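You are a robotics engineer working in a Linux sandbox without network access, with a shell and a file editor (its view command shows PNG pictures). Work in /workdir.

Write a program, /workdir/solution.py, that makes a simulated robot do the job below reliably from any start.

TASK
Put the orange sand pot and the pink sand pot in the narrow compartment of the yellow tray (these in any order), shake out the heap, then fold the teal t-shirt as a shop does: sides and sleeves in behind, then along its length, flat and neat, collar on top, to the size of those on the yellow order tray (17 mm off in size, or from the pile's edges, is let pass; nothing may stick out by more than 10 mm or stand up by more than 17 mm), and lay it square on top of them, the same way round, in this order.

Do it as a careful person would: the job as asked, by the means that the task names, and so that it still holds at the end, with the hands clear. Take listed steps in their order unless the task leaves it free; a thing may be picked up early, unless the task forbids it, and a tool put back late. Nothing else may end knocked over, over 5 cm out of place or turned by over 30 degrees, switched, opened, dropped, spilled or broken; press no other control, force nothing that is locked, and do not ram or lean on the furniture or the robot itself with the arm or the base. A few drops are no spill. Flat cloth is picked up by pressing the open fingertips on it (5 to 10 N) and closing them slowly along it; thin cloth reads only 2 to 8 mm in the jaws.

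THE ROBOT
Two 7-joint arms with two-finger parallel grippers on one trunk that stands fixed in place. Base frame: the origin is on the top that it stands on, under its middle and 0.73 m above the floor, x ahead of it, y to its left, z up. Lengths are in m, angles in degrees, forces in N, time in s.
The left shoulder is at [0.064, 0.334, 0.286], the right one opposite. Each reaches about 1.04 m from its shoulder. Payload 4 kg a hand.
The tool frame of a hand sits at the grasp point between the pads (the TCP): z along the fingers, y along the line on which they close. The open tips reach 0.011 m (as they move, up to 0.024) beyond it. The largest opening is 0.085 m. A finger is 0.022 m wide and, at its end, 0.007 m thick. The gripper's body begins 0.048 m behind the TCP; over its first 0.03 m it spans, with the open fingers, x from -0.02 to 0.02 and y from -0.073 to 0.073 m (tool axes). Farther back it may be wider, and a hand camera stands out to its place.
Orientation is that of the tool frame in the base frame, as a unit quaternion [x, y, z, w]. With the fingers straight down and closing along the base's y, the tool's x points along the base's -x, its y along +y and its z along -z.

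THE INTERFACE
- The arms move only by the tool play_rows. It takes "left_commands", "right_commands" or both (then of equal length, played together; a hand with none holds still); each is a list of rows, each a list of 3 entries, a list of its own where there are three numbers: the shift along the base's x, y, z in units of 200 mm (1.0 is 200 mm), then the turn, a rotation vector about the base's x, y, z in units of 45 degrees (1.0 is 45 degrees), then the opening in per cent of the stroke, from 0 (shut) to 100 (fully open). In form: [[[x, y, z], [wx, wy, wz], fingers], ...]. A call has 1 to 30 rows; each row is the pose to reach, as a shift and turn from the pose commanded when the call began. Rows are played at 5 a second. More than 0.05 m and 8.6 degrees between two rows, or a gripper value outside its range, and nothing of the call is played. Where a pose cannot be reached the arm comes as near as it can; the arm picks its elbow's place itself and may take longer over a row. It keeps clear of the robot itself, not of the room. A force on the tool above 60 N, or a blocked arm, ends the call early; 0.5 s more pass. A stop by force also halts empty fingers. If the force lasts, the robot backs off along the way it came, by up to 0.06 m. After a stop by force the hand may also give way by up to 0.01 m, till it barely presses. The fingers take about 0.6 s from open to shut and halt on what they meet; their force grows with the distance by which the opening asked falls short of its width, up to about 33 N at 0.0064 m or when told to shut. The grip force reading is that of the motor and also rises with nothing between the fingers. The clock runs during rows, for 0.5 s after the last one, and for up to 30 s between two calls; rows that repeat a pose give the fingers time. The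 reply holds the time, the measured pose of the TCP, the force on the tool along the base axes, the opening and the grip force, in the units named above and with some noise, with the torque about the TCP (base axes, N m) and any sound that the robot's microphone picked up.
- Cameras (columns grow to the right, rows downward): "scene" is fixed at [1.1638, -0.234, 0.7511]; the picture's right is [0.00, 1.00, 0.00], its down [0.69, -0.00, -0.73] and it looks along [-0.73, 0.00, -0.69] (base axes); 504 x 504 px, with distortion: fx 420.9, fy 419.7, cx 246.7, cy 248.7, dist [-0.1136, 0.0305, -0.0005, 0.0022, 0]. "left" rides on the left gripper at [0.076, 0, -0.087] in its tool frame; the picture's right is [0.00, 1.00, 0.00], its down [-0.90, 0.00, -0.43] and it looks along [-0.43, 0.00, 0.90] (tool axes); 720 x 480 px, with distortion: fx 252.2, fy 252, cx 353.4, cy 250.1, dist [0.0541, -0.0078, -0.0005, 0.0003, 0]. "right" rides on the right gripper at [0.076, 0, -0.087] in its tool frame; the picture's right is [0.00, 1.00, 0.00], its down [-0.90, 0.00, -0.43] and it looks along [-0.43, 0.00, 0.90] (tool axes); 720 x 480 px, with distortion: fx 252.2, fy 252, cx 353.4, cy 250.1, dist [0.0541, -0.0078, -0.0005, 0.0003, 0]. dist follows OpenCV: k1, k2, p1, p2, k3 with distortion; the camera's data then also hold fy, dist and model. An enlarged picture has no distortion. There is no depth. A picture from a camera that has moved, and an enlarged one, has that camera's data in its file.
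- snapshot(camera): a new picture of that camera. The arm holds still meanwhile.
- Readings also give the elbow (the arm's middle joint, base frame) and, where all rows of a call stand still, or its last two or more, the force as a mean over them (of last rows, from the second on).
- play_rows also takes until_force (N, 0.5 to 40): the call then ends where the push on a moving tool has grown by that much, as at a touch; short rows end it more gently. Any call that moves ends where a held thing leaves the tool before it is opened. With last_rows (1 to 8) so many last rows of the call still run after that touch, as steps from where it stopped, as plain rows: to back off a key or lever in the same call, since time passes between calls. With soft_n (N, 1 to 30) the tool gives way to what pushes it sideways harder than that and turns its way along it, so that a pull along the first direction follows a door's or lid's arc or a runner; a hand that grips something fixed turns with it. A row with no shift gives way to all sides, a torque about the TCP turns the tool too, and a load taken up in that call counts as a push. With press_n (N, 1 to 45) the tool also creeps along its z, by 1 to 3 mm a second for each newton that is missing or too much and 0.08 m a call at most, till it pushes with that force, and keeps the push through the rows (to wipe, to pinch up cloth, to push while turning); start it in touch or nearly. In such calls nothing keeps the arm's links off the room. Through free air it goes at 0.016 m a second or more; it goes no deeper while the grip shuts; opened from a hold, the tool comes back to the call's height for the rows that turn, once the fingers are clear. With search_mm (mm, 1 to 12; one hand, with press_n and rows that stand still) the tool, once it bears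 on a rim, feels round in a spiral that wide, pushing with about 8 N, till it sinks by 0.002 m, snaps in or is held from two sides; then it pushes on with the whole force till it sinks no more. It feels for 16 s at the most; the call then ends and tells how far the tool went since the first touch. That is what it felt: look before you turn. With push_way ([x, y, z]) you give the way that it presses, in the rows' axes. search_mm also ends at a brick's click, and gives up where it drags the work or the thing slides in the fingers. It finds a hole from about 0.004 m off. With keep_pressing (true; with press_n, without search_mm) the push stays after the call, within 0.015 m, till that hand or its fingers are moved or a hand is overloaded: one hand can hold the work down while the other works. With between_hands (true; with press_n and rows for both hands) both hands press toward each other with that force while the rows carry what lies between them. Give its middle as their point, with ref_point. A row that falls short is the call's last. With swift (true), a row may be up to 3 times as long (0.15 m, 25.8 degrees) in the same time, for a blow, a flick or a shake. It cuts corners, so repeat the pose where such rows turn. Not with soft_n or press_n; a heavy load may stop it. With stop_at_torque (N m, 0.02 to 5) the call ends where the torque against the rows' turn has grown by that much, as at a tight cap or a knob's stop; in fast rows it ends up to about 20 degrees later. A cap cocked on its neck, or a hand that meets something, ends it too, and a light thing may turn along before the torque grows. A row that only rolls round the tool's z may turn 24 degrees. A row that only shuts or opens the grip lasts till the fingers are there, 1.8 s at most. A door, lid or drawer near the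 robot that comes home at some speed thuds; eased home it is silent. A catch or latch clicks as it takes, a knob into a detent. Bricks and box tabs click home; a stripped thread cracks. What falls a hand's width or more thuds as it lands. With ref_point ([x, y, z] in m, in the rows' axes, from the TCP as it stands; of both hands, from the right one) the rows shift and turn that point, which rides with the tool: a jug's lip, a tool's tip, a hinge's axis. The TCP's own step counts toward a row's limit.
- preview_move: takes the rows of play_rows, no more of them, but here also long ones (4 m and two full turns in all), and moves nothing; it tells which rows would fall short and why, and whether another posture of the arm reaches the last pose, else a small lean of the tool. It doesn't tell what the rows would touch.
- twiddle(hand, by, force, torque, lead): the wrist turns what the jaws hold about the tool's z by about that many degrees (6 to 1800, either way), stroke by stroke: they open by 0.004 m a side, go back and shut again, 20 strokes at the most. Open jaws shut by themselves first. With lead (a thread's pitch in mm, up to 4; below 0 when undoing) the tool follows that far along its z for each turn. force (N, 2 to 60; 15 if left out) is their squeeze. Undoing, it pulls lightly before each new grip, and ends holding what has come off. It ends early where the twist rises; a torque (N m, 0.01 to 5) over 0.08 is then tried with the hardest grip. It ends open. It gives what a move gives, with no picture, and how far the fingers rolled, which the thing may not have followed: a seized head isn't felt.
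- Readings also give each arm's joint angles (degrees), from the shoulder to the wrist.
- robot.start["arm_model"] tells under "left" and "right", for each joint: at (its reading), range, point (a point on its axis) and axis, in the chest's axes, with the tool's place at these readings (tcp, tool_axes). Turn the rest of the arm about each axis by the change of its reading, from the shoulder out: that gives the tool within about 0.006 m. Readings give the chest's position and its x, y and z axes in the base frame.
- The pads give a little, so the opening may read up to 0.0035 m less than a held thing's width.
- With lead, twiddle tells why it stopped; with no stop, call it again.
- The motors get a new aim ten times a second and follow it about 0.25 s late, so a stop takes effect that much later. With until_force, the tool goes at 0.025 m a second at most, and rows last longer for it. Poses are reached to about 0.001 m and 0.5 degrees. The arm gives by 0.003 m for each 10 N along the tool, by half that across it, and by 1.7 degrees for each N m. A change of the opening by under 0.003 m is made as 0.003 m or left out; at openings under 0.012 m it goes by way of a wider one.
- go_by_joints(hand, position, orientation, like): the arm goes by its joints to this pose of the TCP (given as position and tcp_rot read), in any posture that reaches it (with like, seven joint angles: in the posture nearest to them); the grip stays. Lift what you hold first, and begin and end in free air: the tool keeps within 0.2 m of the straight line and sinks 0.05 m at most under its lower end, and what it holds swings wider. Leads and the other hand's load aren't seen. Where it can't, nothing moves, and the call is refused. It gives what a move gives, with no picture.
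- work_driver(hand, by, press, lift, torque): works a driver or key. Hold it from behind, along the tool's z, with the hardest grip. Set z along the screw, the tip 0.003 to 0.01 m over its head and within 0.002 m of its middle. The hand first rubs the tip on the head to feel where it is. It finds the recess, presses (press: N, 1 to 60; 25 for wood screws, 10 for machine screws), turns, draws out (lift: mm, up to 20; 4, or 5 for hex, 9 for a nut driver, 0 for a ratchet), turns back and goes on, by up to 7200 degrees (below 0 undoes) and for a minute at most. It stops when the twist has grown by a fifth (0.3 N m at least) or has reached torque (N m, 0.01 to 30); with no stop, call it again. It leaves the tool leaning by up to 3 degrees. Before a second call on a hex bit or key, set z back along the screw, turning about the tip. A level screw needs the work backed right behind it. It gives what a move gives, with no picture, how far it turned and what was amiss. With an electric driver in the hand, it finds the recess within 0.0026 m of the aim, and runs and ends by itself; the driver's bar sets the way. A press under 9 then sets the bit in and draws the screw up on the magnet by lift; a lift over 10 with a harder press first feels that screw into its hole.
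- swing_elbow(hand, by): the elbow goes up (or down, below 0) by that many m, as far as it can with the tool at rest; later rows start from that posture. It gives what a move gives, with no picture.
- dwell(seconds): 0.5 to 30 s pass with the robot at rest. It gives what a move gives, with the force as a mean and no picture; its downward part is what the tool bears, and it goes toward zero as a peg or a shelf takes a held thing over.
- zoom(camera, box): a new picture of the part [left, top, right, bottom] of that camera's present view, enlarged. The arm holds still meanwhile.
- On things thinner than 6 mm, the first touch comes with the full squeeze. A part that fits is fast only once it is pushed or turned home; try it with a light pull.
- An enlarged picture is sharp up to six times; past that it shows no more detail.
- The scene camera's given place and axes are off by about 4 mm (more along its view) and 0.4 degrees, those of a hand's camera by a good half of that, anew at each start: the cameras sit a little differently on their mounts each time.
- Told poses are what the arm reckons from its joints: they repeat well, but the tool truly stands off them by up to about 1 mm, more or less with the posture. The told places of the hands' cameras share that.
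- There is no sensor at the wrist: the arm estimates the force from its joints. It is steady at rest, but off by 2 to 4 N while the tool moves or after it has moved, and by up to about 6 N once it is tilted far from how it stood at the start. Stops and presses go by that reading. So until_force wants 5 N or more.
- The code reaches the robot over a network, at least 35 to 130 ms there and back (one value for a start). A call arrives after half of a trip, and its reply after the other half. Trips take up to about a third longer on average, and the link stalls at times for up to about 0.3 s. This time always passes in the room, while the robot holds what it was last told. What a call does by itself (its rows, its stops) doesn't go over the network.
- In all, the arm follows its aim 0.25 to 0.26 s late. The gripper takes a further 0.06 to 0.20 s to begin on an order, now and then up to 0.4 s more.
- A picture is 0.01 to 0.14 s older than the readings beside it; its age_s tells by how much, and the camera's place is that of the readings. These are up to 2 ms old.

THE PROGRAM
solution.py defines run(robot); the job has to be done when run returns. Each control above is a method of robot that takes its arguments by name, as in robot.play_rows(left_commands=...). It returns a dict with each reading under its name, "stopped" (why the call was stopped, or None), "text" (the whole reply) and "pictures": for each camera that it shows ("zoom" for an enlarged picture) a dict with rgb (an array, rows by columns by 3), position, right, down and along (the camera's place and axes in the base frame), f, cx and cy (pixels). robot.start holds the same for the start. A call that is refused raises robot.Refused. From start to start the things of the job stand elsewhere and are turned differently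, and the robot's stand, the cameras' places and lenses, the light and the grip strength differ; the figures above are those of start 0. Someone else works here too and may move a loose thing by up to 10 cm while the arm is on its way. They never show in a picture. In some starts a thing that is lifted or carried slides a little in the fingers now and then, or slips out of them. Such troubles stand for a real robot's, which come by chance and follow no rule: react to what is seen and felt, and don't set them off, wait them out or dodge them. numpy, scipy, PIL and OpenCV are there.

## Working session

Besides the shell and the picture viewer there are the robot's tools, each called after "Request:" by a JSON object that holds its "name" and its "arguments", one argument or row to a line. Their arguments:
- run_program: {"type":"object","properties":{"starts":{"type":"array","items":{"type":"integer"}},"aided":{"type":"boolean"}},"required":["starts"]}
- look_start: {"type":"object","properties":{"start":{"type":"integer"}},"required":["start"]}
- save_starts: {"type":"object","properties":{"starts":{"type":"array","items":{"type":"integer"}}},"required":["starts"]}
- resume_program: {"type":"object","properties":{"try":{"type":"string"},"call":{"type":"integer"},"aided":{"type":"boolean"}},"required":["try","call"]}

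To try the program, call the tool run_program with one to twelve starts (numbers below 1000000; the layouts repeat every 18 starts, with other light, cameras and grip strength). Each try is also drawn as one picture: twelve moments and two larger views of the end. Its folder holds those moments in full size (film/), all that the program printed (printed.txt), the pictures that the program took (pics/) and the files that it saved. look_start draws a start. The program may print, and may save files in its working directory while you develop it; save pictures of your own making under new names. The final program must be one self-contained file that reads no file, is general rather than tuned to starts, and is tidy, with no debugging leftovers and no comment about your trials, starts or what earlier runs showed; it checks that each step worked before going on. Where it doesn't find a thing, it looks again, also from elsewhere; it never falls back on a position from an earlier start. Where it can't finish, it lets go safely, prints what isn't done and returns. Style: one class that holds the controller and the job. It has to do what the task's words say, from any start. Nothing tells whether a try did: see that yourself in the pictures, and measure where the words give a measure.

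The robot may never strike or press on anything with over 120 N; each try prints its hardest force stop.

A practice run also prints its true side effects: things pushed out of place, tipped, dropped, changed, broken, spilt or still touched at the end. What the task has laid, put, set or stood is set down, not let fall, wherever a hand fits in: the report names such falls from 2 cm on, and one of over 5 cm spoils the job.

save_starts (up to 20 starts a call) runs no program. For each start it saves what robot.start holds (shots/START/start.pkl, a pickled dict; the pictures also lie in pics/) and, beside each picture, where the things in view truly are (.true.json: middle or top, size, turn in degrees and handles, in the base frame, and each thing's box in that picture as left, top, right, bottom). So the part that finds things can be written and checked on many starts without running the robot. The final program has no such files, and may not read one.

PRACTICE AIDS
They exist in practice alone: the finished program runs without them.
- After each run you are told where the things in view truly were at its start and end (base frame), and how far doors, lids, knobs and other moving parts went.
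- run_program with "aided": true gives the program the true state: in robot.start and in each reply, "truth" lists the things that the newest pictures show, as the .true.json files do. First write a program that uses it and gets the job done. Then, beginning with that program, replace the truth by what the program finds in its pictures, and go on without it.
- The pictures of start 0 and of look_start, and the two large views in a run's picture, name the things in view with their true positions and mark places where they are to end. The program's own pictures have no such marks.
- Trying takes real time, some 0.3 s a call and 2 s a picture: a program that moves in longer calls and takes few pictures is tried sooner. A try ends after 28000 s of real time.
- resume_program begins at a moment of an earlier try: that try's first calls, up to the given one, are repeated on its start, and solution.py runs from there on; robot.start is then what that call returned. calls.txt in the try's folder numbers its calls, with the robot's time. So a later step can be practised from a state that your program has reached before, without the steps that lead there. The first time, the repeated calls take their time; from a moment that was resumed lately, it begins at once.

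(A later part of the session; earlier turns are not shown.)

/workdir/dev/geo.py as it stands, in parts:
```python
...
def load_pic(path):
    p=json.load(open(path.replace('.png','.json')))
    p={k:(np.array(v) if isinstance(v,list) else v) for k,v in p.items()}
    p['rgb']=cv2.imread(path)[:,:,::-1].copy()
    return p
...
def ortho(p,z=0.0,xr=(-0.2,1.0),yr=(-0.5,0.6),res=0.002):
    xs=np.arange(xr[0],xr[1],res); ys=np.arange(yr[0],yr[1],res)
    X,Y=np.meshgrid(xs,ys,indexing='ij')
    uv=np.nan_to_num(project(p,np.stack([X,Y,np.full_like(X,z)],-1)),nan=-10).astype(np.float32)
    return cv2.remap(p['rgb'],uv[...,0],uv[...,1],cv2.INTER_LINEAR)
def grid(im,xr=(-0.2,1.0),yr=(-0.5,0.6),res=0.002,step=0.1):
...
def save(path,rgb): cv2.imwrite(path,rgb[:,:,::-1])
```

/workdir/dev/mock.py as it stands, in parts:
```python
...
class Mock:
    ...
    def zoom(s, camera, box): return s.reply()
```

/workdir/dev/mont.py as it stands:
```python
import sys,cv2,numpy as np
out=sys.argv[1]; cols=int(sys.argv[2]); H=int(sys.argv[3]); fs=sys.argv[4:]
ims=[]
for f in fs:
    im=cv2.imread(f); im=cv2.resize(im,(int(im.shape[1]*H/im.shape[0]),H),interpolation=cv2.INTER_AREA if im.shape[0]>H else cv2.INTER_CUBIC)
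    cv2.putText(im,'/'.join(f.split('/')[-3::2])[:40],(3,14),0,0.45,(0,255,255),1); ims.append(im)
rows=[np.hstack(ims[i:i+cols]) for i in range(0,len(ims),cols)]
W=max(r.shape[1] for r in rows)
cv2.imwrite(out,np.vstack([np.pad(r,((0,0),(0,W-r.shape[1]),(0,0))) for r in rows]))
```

View /workdir/runs/006_start6/film.png

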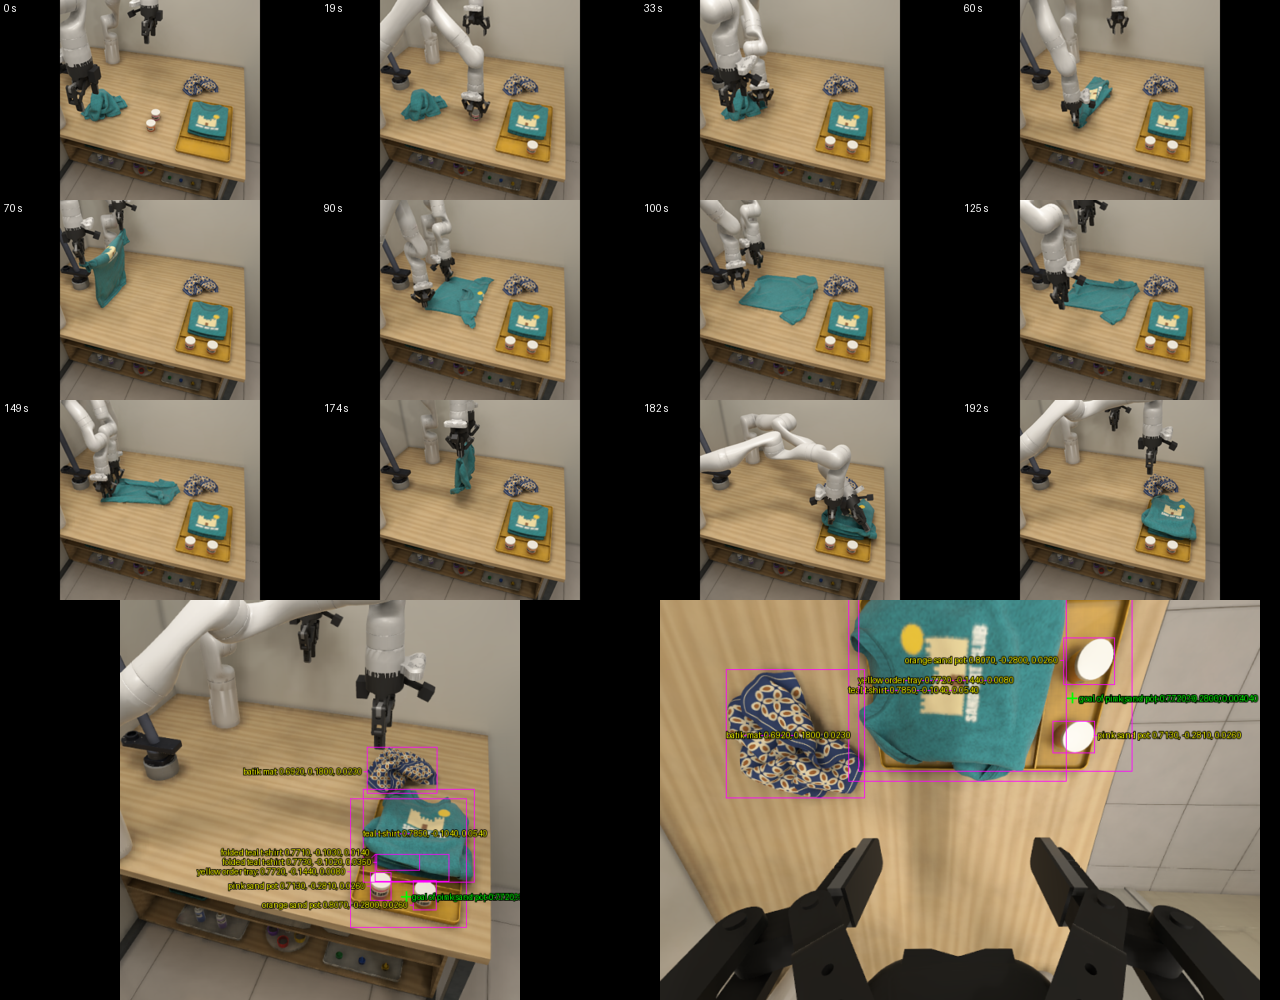

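```bash
cd /workdir/dev; cat > o1.py <<'E'
import geo,numpy as np,sys,glob,cv2
def strip(run,idx,xr=(0.1,0.65),yr=(-0.3,0.3),res=0.001):
    fs=sorted(glob.glob(f'/workdir/runs/{run}/pics/*zoom.png'))
    p=geo.load_pic(fs[idx]); 
    return geo.grid(geo.ortho(p,0.003,xr,yr,res),xr,yr,res,0.05)
if __name__=='__main__':
    items=[a.split(':') for a in sys.argv[3:]]
    ims=[strip(r,int(i)) for r,i in items]
    c=int(sys.argv[2])
    while len(ims)%c: ims.append(ims[0]*0)
    geo.save(sys.argv[1],np.vstack([np.hstack(ims[i:i+c]) for i in range(0,len(ims),c)]))
E
python3 o1.py ../tmp/a.png 3 006_start6:3 006_start6:4 006_start6:5 006_start6:6 006_start6:7 006_start1:4
```

```text
(no output)
```

View /workdir/tmp/a.png

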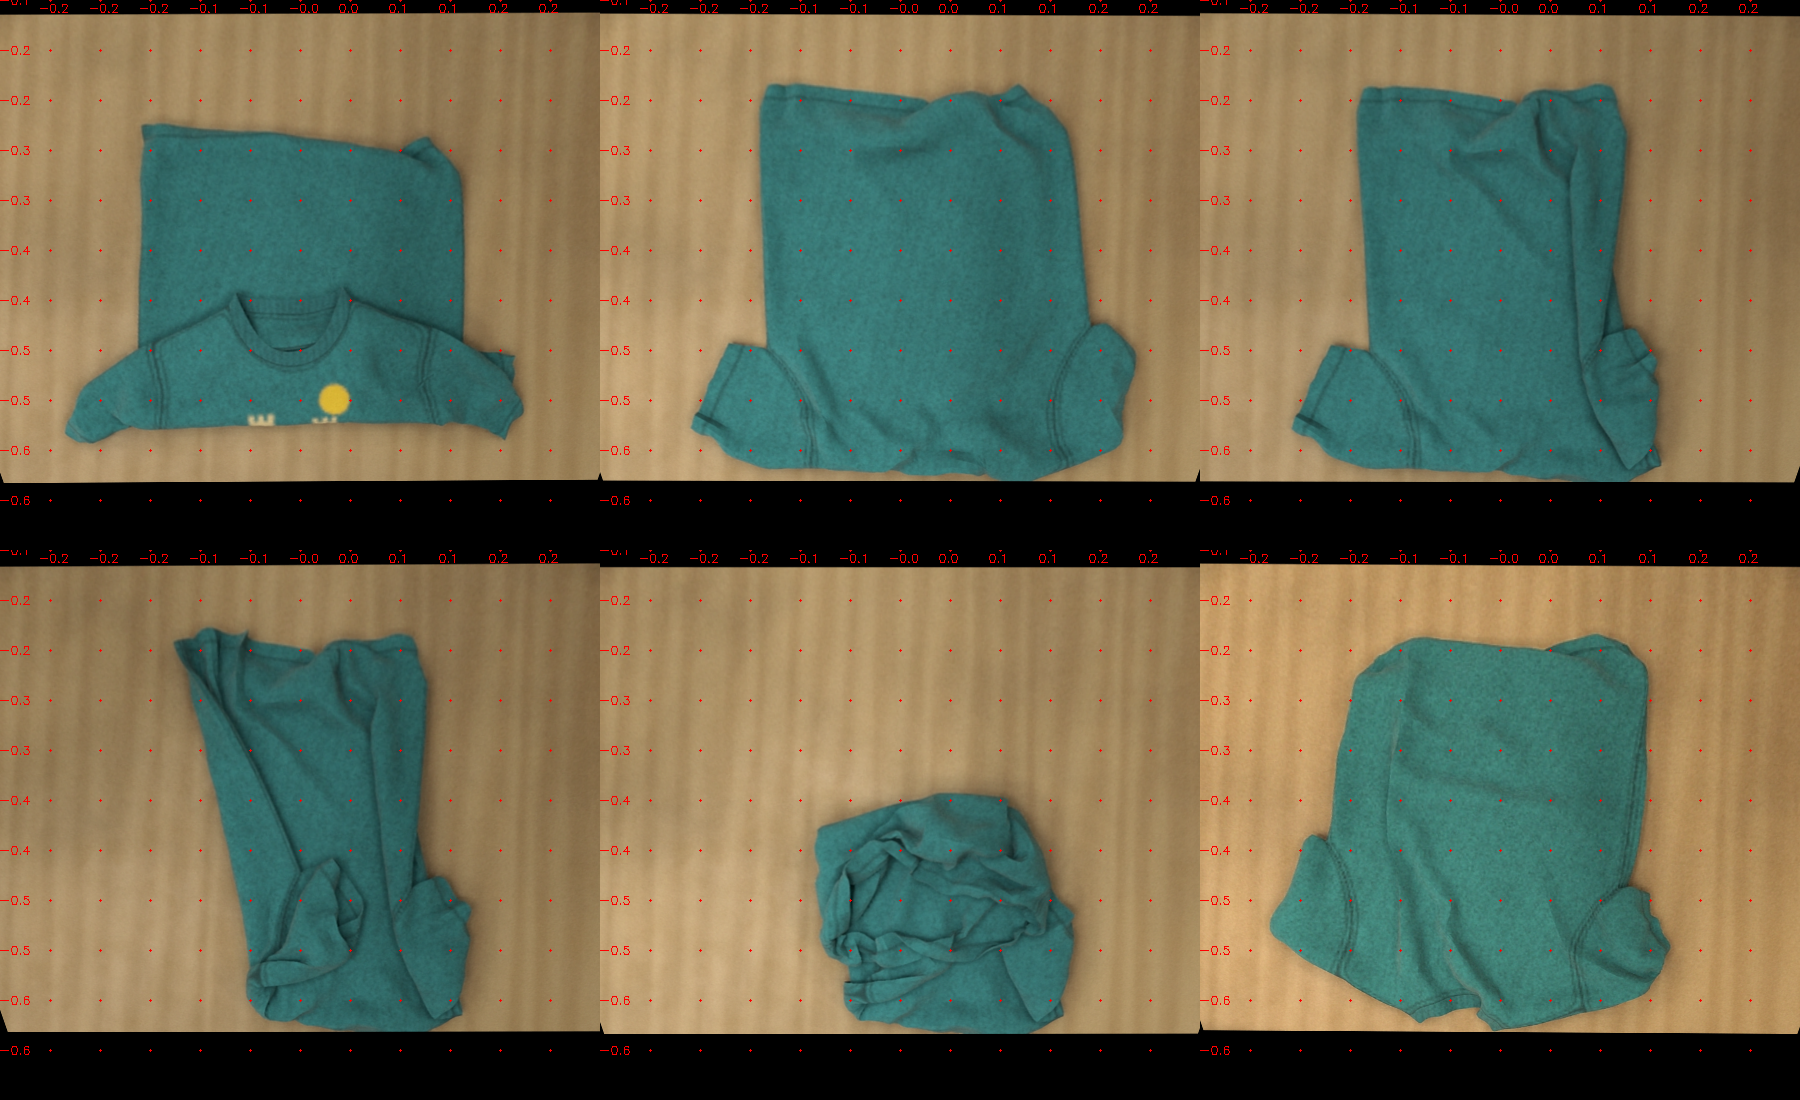

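```bash
cd /workdir; cut -c1-150 runs/006_start6/calls.txt | head -70; grep "pressed\|pinched" runs/006_start6/printed.txt | cut -c1-170 | head -40
```

```text
1 3.5 s go_by_joints
2 7.2 s go_by_joints
3 9.2 s play_rows
4 11.2 s play_rows
5 14.0 s play_rows
6 15.4 s play_rows
7 17.9 s play_rows
8 19.1 s play_rows
9 21.7 s play_rows
10 23.2 s play_rows
11 26.9 s play_rows
12 27.0 s snapshot
13 27.1 s zoom
14 27.1 s snapshot
15 29.9 s play_rows
16 32.8 s play_rows
17 34.0 s play_rows
18 35.8 s play_rows
19 42.8 s play_rows
20 45.1 s play_rows
21 45.2 s snapshot
22 45.2 s zoom
23 47.6 s play_rows
24 48.8 s play_rows
25 50.6 s play_rows
26 52.1 s play_rows
27 59.6 s play_rows
28 62.1 s play_rows
29 62.2 s snapshot
30 62.2 s zoom
31 64.6 s play_rows
32 65.8 s play_rows
33 67.4 s play_rows
34 69.9 s play_rows
35 70.0 s snapshot
36 70.1 s snapshot
37 72.9 s play_rows
38 75.2 s play_rows
39 77.7 s play_rows
40 77.8 s snapshot
41 77.9 s zoom
42 83.2 s play_rows
43 84.9 s play_rows
44 90.5 s play_rows
45 94.7 s play_rows
46 94.7 s snapshot
47 94.8 s snapshot
48 98.2 s play_rows
49 99.8 s play_rows
50 103.6 s play_rows
51 103.7 s snapshot
52 103.8 s zoom
53 110.1 s play_rows
54 111.3 s play_rows
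55 116.9 s play_rows
56 118.6 s play_rows
57 118.7 s snapshot
58 118.8 s snapshot
59 120.4 s play_rows
60 125.3 s play_rows
61 125.4 s snapshot
62 125.5 s zoom
63 133.4 s play_rows
64 134.6 s play_rows
65 136.2 s play_rows
66 138.9 s play_rows
67 139.0 s snapshot
68 139.1 s snapshot
69 140.9 s play_rows
70 143.8 s play_rows
[34.0 98s] pressed left [0.3265, -0.1142, 0.0268, 116.4022, -0.1811, -0.2921, 30.0] gap 0.026 gf 0.1 F [-3.   1.9  5.8] q [55.8, 47.4, -4.8, 91.2, 4.8, 41.4, 1.0]
[35.8 138s] pinched left [0.3269, -0.1149, 0.0269, 116.4022, -0.0604, -0.0974, 0.0] gap 0.0027 gf 20.5 F [-2.1 -0.9  6.4] q [56.1, 47.6, -4.6, 90.8, 4.9, 41.9, 0.8]
[48.8 400s] pressed right [0.4258, -0.1259, 0.0295, 202.8446, 0.2247, 0.0454, 30.0] gap 0.026 gf 0.0 F [ 0.7 -1.   4.6] q [21.6, 39.7, -10.7, 111.5, 14.0, 29.8, -19.2]
[50.6 449s] pinched right [0.4261, -0.1261, 0.0295, 202.8446, 0.0442, 0.3597, 0.0] gap 0.0027 gf 28.0 F [-0.3 -0.5  6.2] q [21.0, 39.8, -11.1, 111.5, 13.8, 29.8, -18.7]
[65.8 736s] pressed left [0.2997, 0.1492, 0.034, 197.6056, -0.2265, -0.0351, 30.0] gap 0.0256 gf 0.1 F [-1.2  0.2 -0.5] q [45.9, 31.2, 12.3, 133.8, -22.8, 17.1, -31.0]
[67.4 761s] pinched left [0.2995, 0.1487, 0.027, 197.4923, -0.2092, -0.1482, 0.0] gap 0.0017 gf 30.2 F [-1.1  0.3  4.8] q [45.0, 32.4, 11.0, 134.1, -23.5, 15.3, -30.4]
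[84.9 965s] pressed left [0.2561, 0.1177, 0.0285, 53.4888, 0.4601, 0.3602, 30.0] gap 0.026 gf 0.0 F [ 0.5 -1.7  1.4] q [51.0, 31.4, 4.6, 136.0, -8.7, 12.7, 87.9]
[84.9 965s] pressed right [0.2347, -0.1426, 0.0271, 128.9205, -1.2583, -1.3042, 30.0] gap 0.0235 gf 0.3 F [0.9 2.6 3.3] q [34.7, 32.3, -15.9, 139.5, 37.5, 13.8, -136.3]
[90.5 1067s] pinched left [0.257, 0.1166, 0.0277, 53.4888, 0.5648, -0.357, 0.0] gap 0.004 gf 7.7 F [ 1.  -2.3  6.7] q [49.9, 31.5, 3.6, 136.4, -8.8, 11.6, 88.3]
[90.5 1067s] pinched right [0.2349, -0.1424, 0.0266, 128.9205, -1.0561, -1.1468, 0.0] gap 0.0021 gf 29.9 F [2.  1.5 6.8] q [35.2, 32.3, -15.2, 139.8, 37.8, 13.1, -136.5]
[111.3 1298s] pressed left [0.2131, 0.1105, 0.0276, 8.0243, 0.3428, 0.024, 30.0] gap 0.026 gf 0.6 F [-1.3  2.3  8.6] q [59.4, 30.8, 5.7, 140.0, -16.6, 9.6, 134.0]
[111.3 1298s] pressed right [0.4682, 0.1789, 0.0272, 187.6815, 0.3276, 0.2516, 30.0] gap 0.0229 gf 0.1 F [-1.2 -0.8  6.6] q [39.4, 66.0, -31.6, 54.8, 31.7, 65.9, -59.7]
[116.9 1387s] pinched left [0.2137, 0.1103, 0.0279, 8.0243, 0.5873, -0.1884, 0.0] gap 0.004 gf 8.7 F [-2.   0.9  6.9] q [59.6, 30.6, 5.8, 140.2, -16.5, 9.2, 133.7]
[116.9 1387s] pinched right [0.4674, 0.1796, 0.0273, 187.5672, 0.4422, 0.2589, 0.0] gap 0.0044 gf 6.1 F [-2.  -0.2  6.8] q [39.6, 66.0, -31.4, 54.8, 31.7, 65.9, -59.8]
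[134.6 1494s] pressed left [0.5008, -0.1811, 0.0265, 187.7958, 0.1065, 0.1221, 30.0] gap 0.0252 gf 0.3 F [-1.5  1.2  6.8] q [60.2, 68.1, 33.3, 47.4, -32.4, 71.4, -42.8]
[134.6 1494s] pressed right [0.2058, -0.1104, 0.0262, 8.0243, 0.2045, 0.3588, 30.0] gap 0.026 gf 0.1 F [1.4 1.5 4. ] q [-80.8, -52.2, -108.8, 139.4, -75.0, 50.9, -143.5]
[136.2 1512s] pinched left [0.5004, -0.1816, 0.0269, 187.5672, -0.0076, 0.1143, 0.0] gap 0.0021 gf 29.1 F [-1.1 -0.4  6.4] q [60.2, 68.1, 33.2, 47.3, -32.4, 71.5, -42.7]
[136.2 1512s] pinched right [0.2061, -0.1104, 0.0262, 8.0243, 0.0822, 0.465, 0.0] gap 0.0023 gf 29.7 F [ 1.5 -0.1  5.9] q [-80.9, -52.2, -108.7, 139.4, -75.1, 51.0, -143.
[150.0 1604s] pressed left [0.1963, 0.0698, 0.0254, 277.8653, 0.0864, -0.0753, 30.0] gap 0.026 gf 0.1 F [-0.5  0.2  4.8] q [79.6, 33.5, 23.4, 135.8, -45.4, 17.9, -113.6]
[150.0 1604s] pressed right [0.2155, -0.0725, 0.0271, 97.7036, 0.1617, 0.0109, 30.0] gap 0.0252 gf 0.4 F [0.1 0.2 6.9] q [-92.6, -39.5, -134.8, 132.9, -60.1, 31.3, -75.8]
[155.6 1676s] pinched left [0.1969, 0.0695, 0.0257, 278.0269, 0.2708, -0.3871, 0.0] gap 0.0023 gf 30.0 F [ 0.8 -1.1  7.9] q [79.3, 33.4, 23.0, 136.0, -45.9, 17.3, -113.3]
[155.6 1676s] pinched right [0.216, -0.0722, 0.0273, 97.5419, -0.0107, 0.1617, 0.0] gap 0.0023 gf 12.0 F [0.4 0.  6.8] q [-92.8, -39.5, -134.7, 132.7, -60.0, 31.6, -75.9]
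[170.3 1787s] pressed left [0.3606, 0.0985, 0.0336, 278.0269, 0.0113, -0.1616, 30.0] gap 0.0256 gf 0.6 F [-1.8  0.5  6.9] q [55.3, 37.3, 25.2, 120.0, -32.2, 29.3, -104.0]
[170.3 1787s] pressed right [0.3809, -0.052, 0.0313, 97.8653, 0.2258, 0.2592, 30.0] gap 0.0256 gf 0.0 F [-1.4 -0.4  7. ] q [-110.9, -48.2, -131.9, 109.8, -50.8, 45.9, -74
[171.3 1803s] pinched left [0.3605, 0.0982, 0.0338, 278.1885, 0.1847, -0.3116, 0.0] gap 0.004 gf 29.7 F [-1.5  0.8  6.5] q [55.4, 37.2, 25.2, 120.2, -32.4, 28.9, -104.1]
[171.3 1803s] pinched right [0.3806, -0.0523, 0.0322, 97.8653, 0.3011, 0.3455, 0.0] gap 0.0027 gf 30.1 F [-0.5  0.5  5.2] q [-110.9, -48.0, -131.9, 110.1, -50.9, 45.7, -7
```

```bash
cd /workdir/dev; python3 o1.py ../tmp/a.png 4 006_start0:3 006_start1:3 006_start2:3 006_start3:3 006_start4:3 006_start5:3 006_start7:3 006_start8:3 006_start9:3 006_start10:3 006_start11:3 006_start9:4; python3 -c "
import cv2; im=cv2.imread('../tmp/a.png'); cv2.imwrite('../tmp/a.png',cv2.resize(im,None,fx=0.75,fy=0.75,interpolation=cv2.INTER_AREA))"
```

```text
(no output)
```

View /workdir/tmp/a.png

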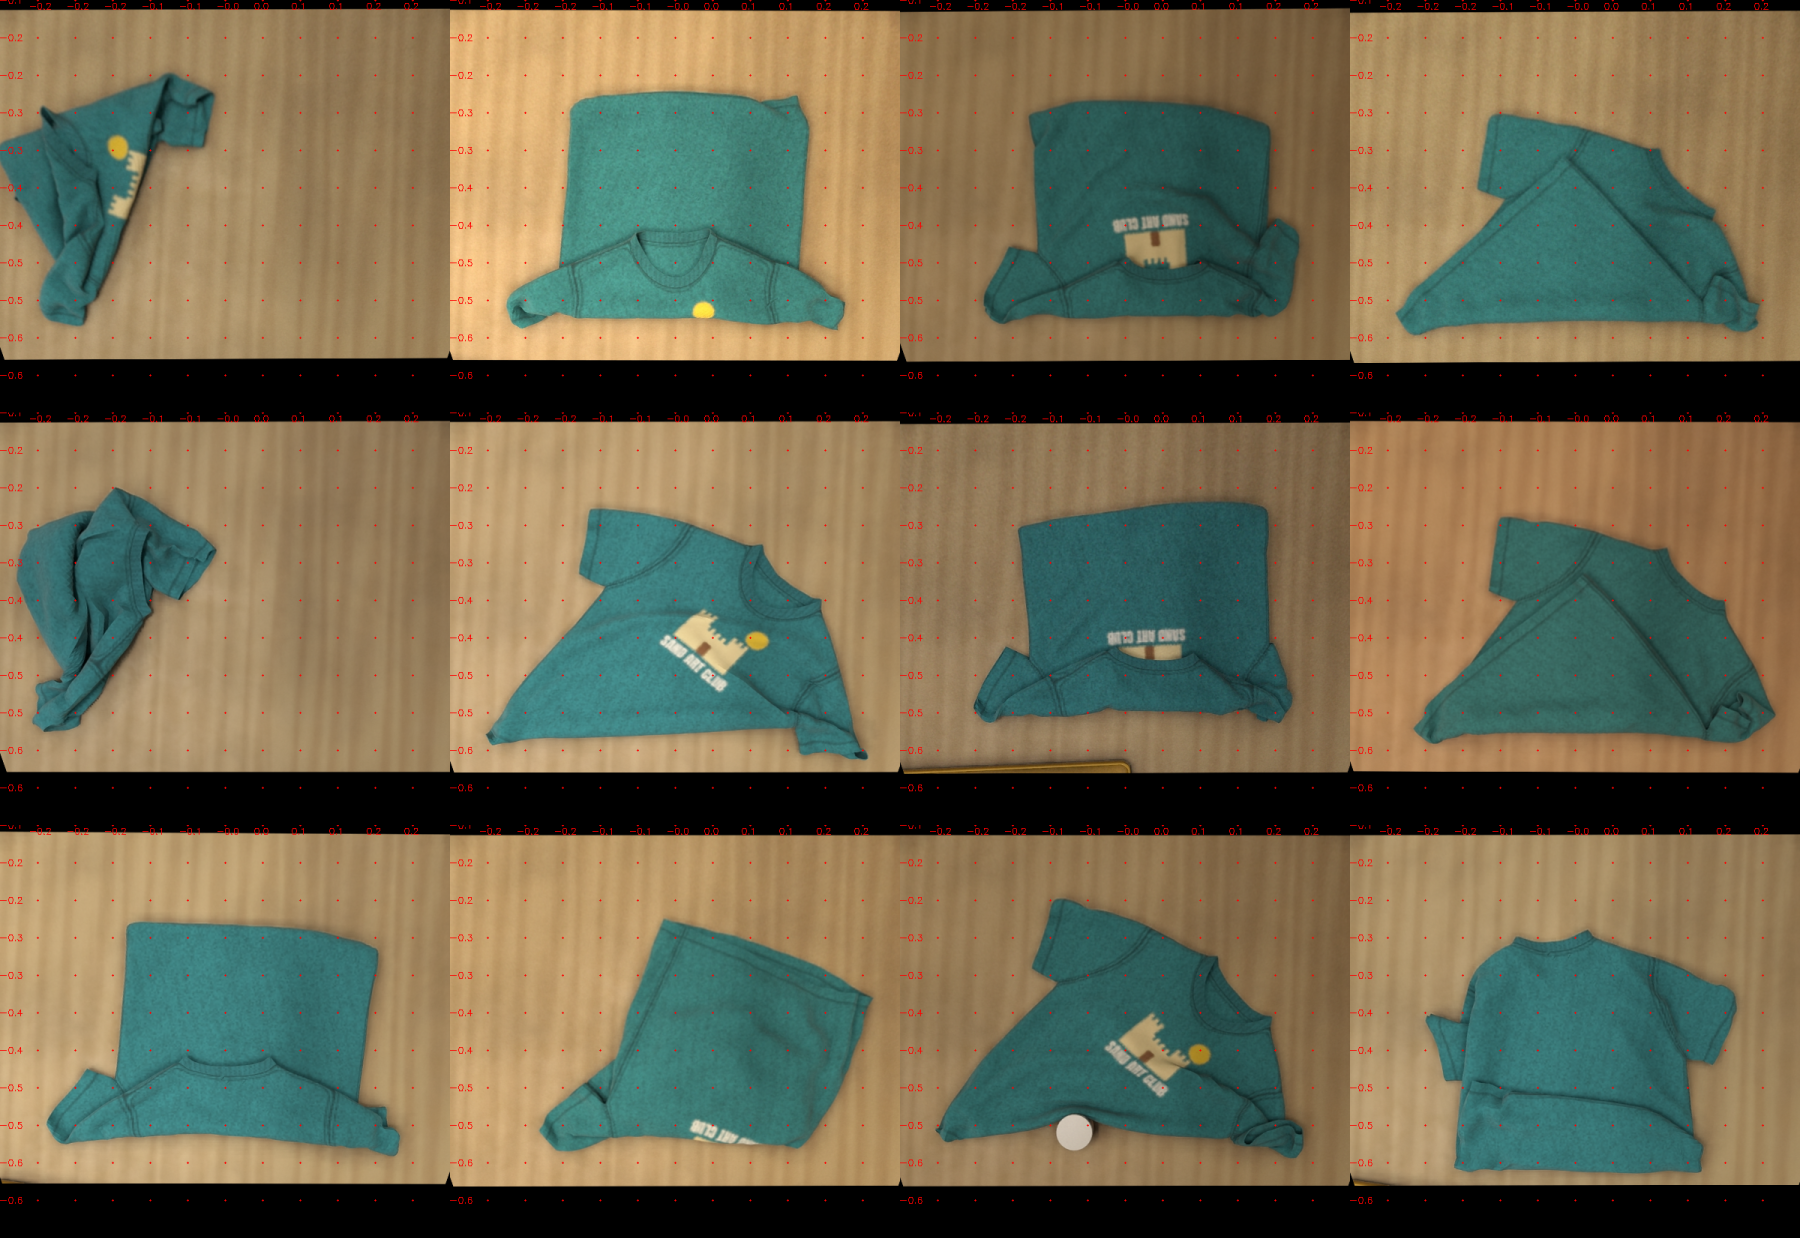

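```bash
cd /workdir/dev; python3 -c "
import o1,geo,numpy as np
ims=[o1.strip(r,i,xr=(0.15,0.6),yr=(-0.28,0.28),res=0.0006) for r,i in [('006_start5',3),('006_start3',3),('006_start9',4),('006_start1',3)]]
geo.save('../tmp/a.png',np.vstack([np.hstack(ims[:2]),np.hstack(ims[2:])]))"; for i in 1 3 5 9; do grep "spread" ../runs/006_start$i/printed.txt | cut -c1-250; done
```

```text
[89.1 1017s] spread {'own_corners': [[0.254, -0.107, 0.002], [0.227, 0.163, 0.002], [0.503, 0.218, 0.004], [0.515, -0.214, 0.008]], 'neck': [0.406, 0.001, 0.006], 'lies_open': 0.68, 'top_z': 0.026}
[114.8 1314s] spread {'own_corners': [[0.238, -0.097, 0.004], [0.191, 0.13, 0.002], [0.496, 0.154, 0.011], [0.479, -0.193, 0.002]], 'neck': [0.556, -0.033, 0.002], 'lies_open': 0.78, 'top_z': 0.034}
[77.1 825s] spread {'own_corners': [[0.311, -0.015, 0.017], [0.517, -0.231, 0.002], [0.253, -0.1, 0.007], [0.513, 0.22, 0.011]], 'neck': [0.344, 0.139, 0.004], 'lies_open': 0.58, 'top_z': 0.038}
[100.3 1084s] spread {'own_corners': [[0.541, 0.112, 0.009], [0.54, -0.115, 0.008], [0.257, -0.16, 0.002], [0.196, 0.131, 0.015]], 'neck': [0.224, -0.017, 0.002], 'lies_open': 0.67, 'top_z': 0.04}
[87.5 1001s] spread {'own_corners': [[0.524, -0.246, 0.01], [0.356, -0.031, 0.001], [0.538, 0.238, 0.022], [0.229, -0.099, 0.001]], 'neck': [0.317, 0.145, 0.002], 'lies_open': 0.67, 'top_z': 0.04}
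[115.5 1393s] spread {'own_corners': [[0.2, -0.137, 0.007], [0.201, 0.106, 0.008], [0.456, 0.208, 0.007], [0.323, 0.106, 0.008]], 'neck': [0.268, 0.187, 0.007], 'lies_open': 0.37, 'top_z': 0.049}
[75.9 870s] spread {'own_corners': [[0.285, 0.159, 0.006], [0.281, -0.101, 0.002], [0.509, -0.223, 0.011], [0.513, 0.224, 0.007]], 'neck': [0.42, 0.004, 0.009], 'lies_open': 0.65, 'top_z': 0.028}
[93.5 1109s] spread {'own_corners': [[0.534, 0.127, 0.012], [0.444, -0.122, 0.02], [0.364, -0.183, 0.002], [0.324, 0.205, 0.002]], 'neck': [0.255, -0.03, 0.003], 'lies_open': 0.64, 'top_z': 0.031}
```

View /workdir/tmp/a.png

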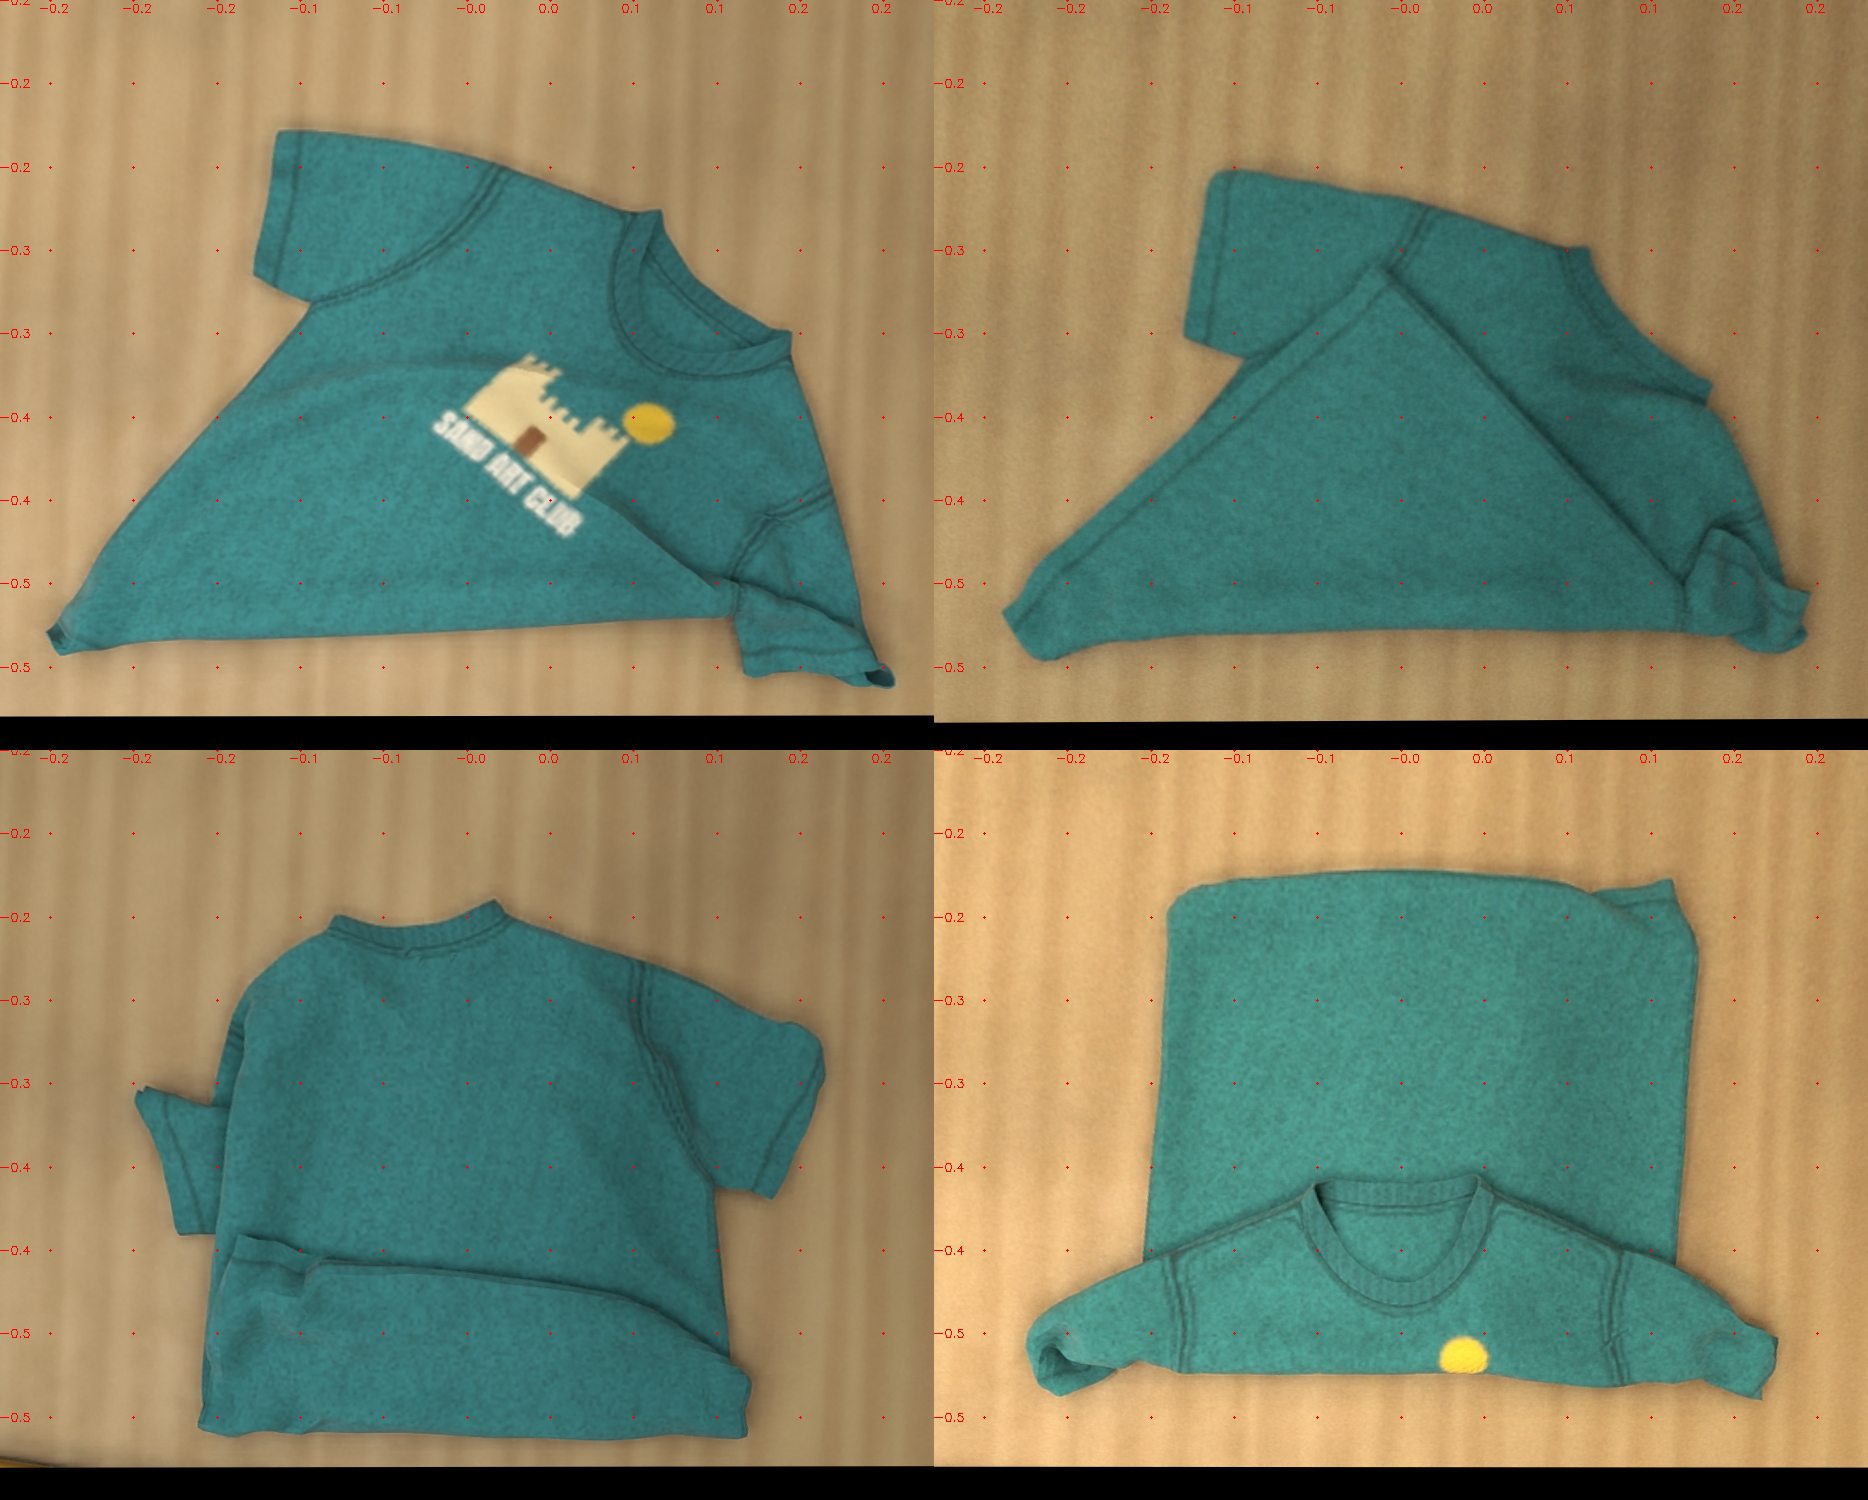

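```bash
cd /workdir/dev; python3 -c "
import pickle
s=pickle.load(open('../shots/0/start.pkl','rb'))
print(s.keys())
import json
for h in ('left','right'):
  print(h, json.dumps(s['arm_model'][h],default=lambda a:a.tolist()))
"; grep -h "STOPPED" ../runs/006*/printed.txt | cut -c1-200; ls ../runs/006_start6/film; python3 mont.py ../tmp/a.png 2 600 ../runs/006_start6/pics/051_left.png ../runs/006_start6/pics/045_scene.png ../runs/006_start6/pics/016_right.png ../runs/006_start6/pics/119_scene.png
```

```text
dict_keys(['stopped', 'text', 't', 'left_position', 'left_tcp_rot', 'left_wrist_force', 'left_ft_torque', 'left_finger_gap', 'left_grasp_force', 'left_joint angles', 'left_elbow', 'right_position', 'right_tcp_rot', 'right_wrist_force', 'right_ft_torque', 'right_finger_gap', 'right_grasp_force', 'right_joint angles', 'right_elbow', 'chest position', 'chest axes', 'pictures', 'arm_model'])
left {"at": [46.21, 32.83, 8.83, 49.42, -4.8, 97.97, 140.51], "range": [[-175.0, 175.0], [-126.0, 126.0], [-175.0, 175.0], [2.0, 145.0], [-175.0, 175.0], [-117.0, 117.0], [-175.0, 175.0]], "point": [[0.06, 0.33, -0.1283], [0.0639, 0.3337, 0.0], [0.1474, 0.2558, 0.1768], [0.2223, 0.1685, 0.3531], [0.3777, 0.0324, 0.3817], [0.4586, -0.0343, 0.3965], [0.4587, -0.0346, 0.229]], "axis": [[0.0, 0.0, -1.0], [0.7219, 0.692, 0.0], [0.3751, -0.3913, 0.8403], [0.6241, 0.7769, 0.0832], [0.7646, -0.6292, 0.1398], [0.6354, 0.7722, 0.0003], [0.0011, -0.0005, -1.0]], "slides": [false, false, false, false, false, false, false], "tcp": [0.4588, -0.0346, 0.087], "tool_axes": [[-1.0, -0.0007, -0.0011], [-0.0007, 1.0, -0.0005], [0.0011, -0.0005, -1.0]]}
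right {"at": [32.17, 19.69, 67.42, 88.84, -18.23, 83.61, -143.89], "range": [[-175.0, 175.0], [-126.0, 126.0], [-175.0, 175.0], [2.0, 145.0], [-175.0, 175.0], [-117.0, 117.0], [-175.0, 175.0]], "point": [[0.06, -0.33, -0.1283], [0.0629, -0.3345, 0.0], [0.1263, -0.3022, 0.1981], [0.1897, -0.2594, 0.3942], [0.3605, -0.3764, 0.3692], [0.4457, -0.4383, 0.3575], [0.4459, -0.4383, 0.1901]], "axis": [[0.0, 0.0, 1.0], [-0.5324, 0.8465, 0.0], [-0.2853, -0.1794, -0.9415], [0.5314, 0.7879, -0.3112], [-0.8032, 0.5854, 0.1104], [0.5889, 0.8082, -0.0003], [-0.0007, 0.0008, 1.0]], "slides": [false, false, false, false, false, false, false], "tcp": [0.446, -0.4384, 0.048], "tool_axes": [[-1.0, -0.0005, -0.0007], [-0.0005, 1.0, -0.0008], [0.0007, -0.0008, -1.0]]}
[70.3 758s] STOPPED stopped in row 3 (left hand): the arm was blocked (upper arm on something outside); the commanded pose is now the measured one
[71.3 774s] STOPPED stopped in row 3 (left hand): the arm was blocked (upper arm on something outside); the commanded pose is now the measured one
[72.5 795s] STOPPED stopped in row 3 (left hand): the arm was blocked (upper arm on something outside); the commanded pose is now the measured one
[78.7 852s] STOPPED stopped in row 10 (left hand): the arm was blocked (upper arm on something outside); the commanded pose is now the measured one
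[79.8 877s] STOPPED stopped in row 3 (left hand): the arm was blocked (upper arm on something outside); the commanded pose is now the measured one
[80.7 896s] STOPPED stopped in row 3 (left hand): the arm was blocked (upper arm on something outside); the commanded pose is now the measured one
[81.7 914s] STOPPED stopped in row 3 (left hand): the arm was blocked (upper arm on something outside); the commanded pose is now the measured one
[81.0 1098s] STOPPED stopped in row 10 (left hand): the arm was blocked (upper arm on something outside); the commanded pose is now the measured one
[79.5 975s] STOPPED stopped in row 10 (left hand): the arm was blocked (upper arm on something outside); the commanded pose is now the measured one
[79.9 908s] STOPPED stopped in row 10 (left hand): the arm was blocked (upper arm on something outside); the commanded pose is now the measured one
[69.9 800s] STOPPED stopped in row 10 (left hand): the arm was blocked (upper arm on something outside); the commanded pose is now the measured one
00_0s.png
01_19s.png
02_33s.png
03_60s.png
04_70s.png
05_90s.png
06_100s.png
07_125s.png
08_149s.png
09_174s.png
10_182s.png
11_192s.png
```

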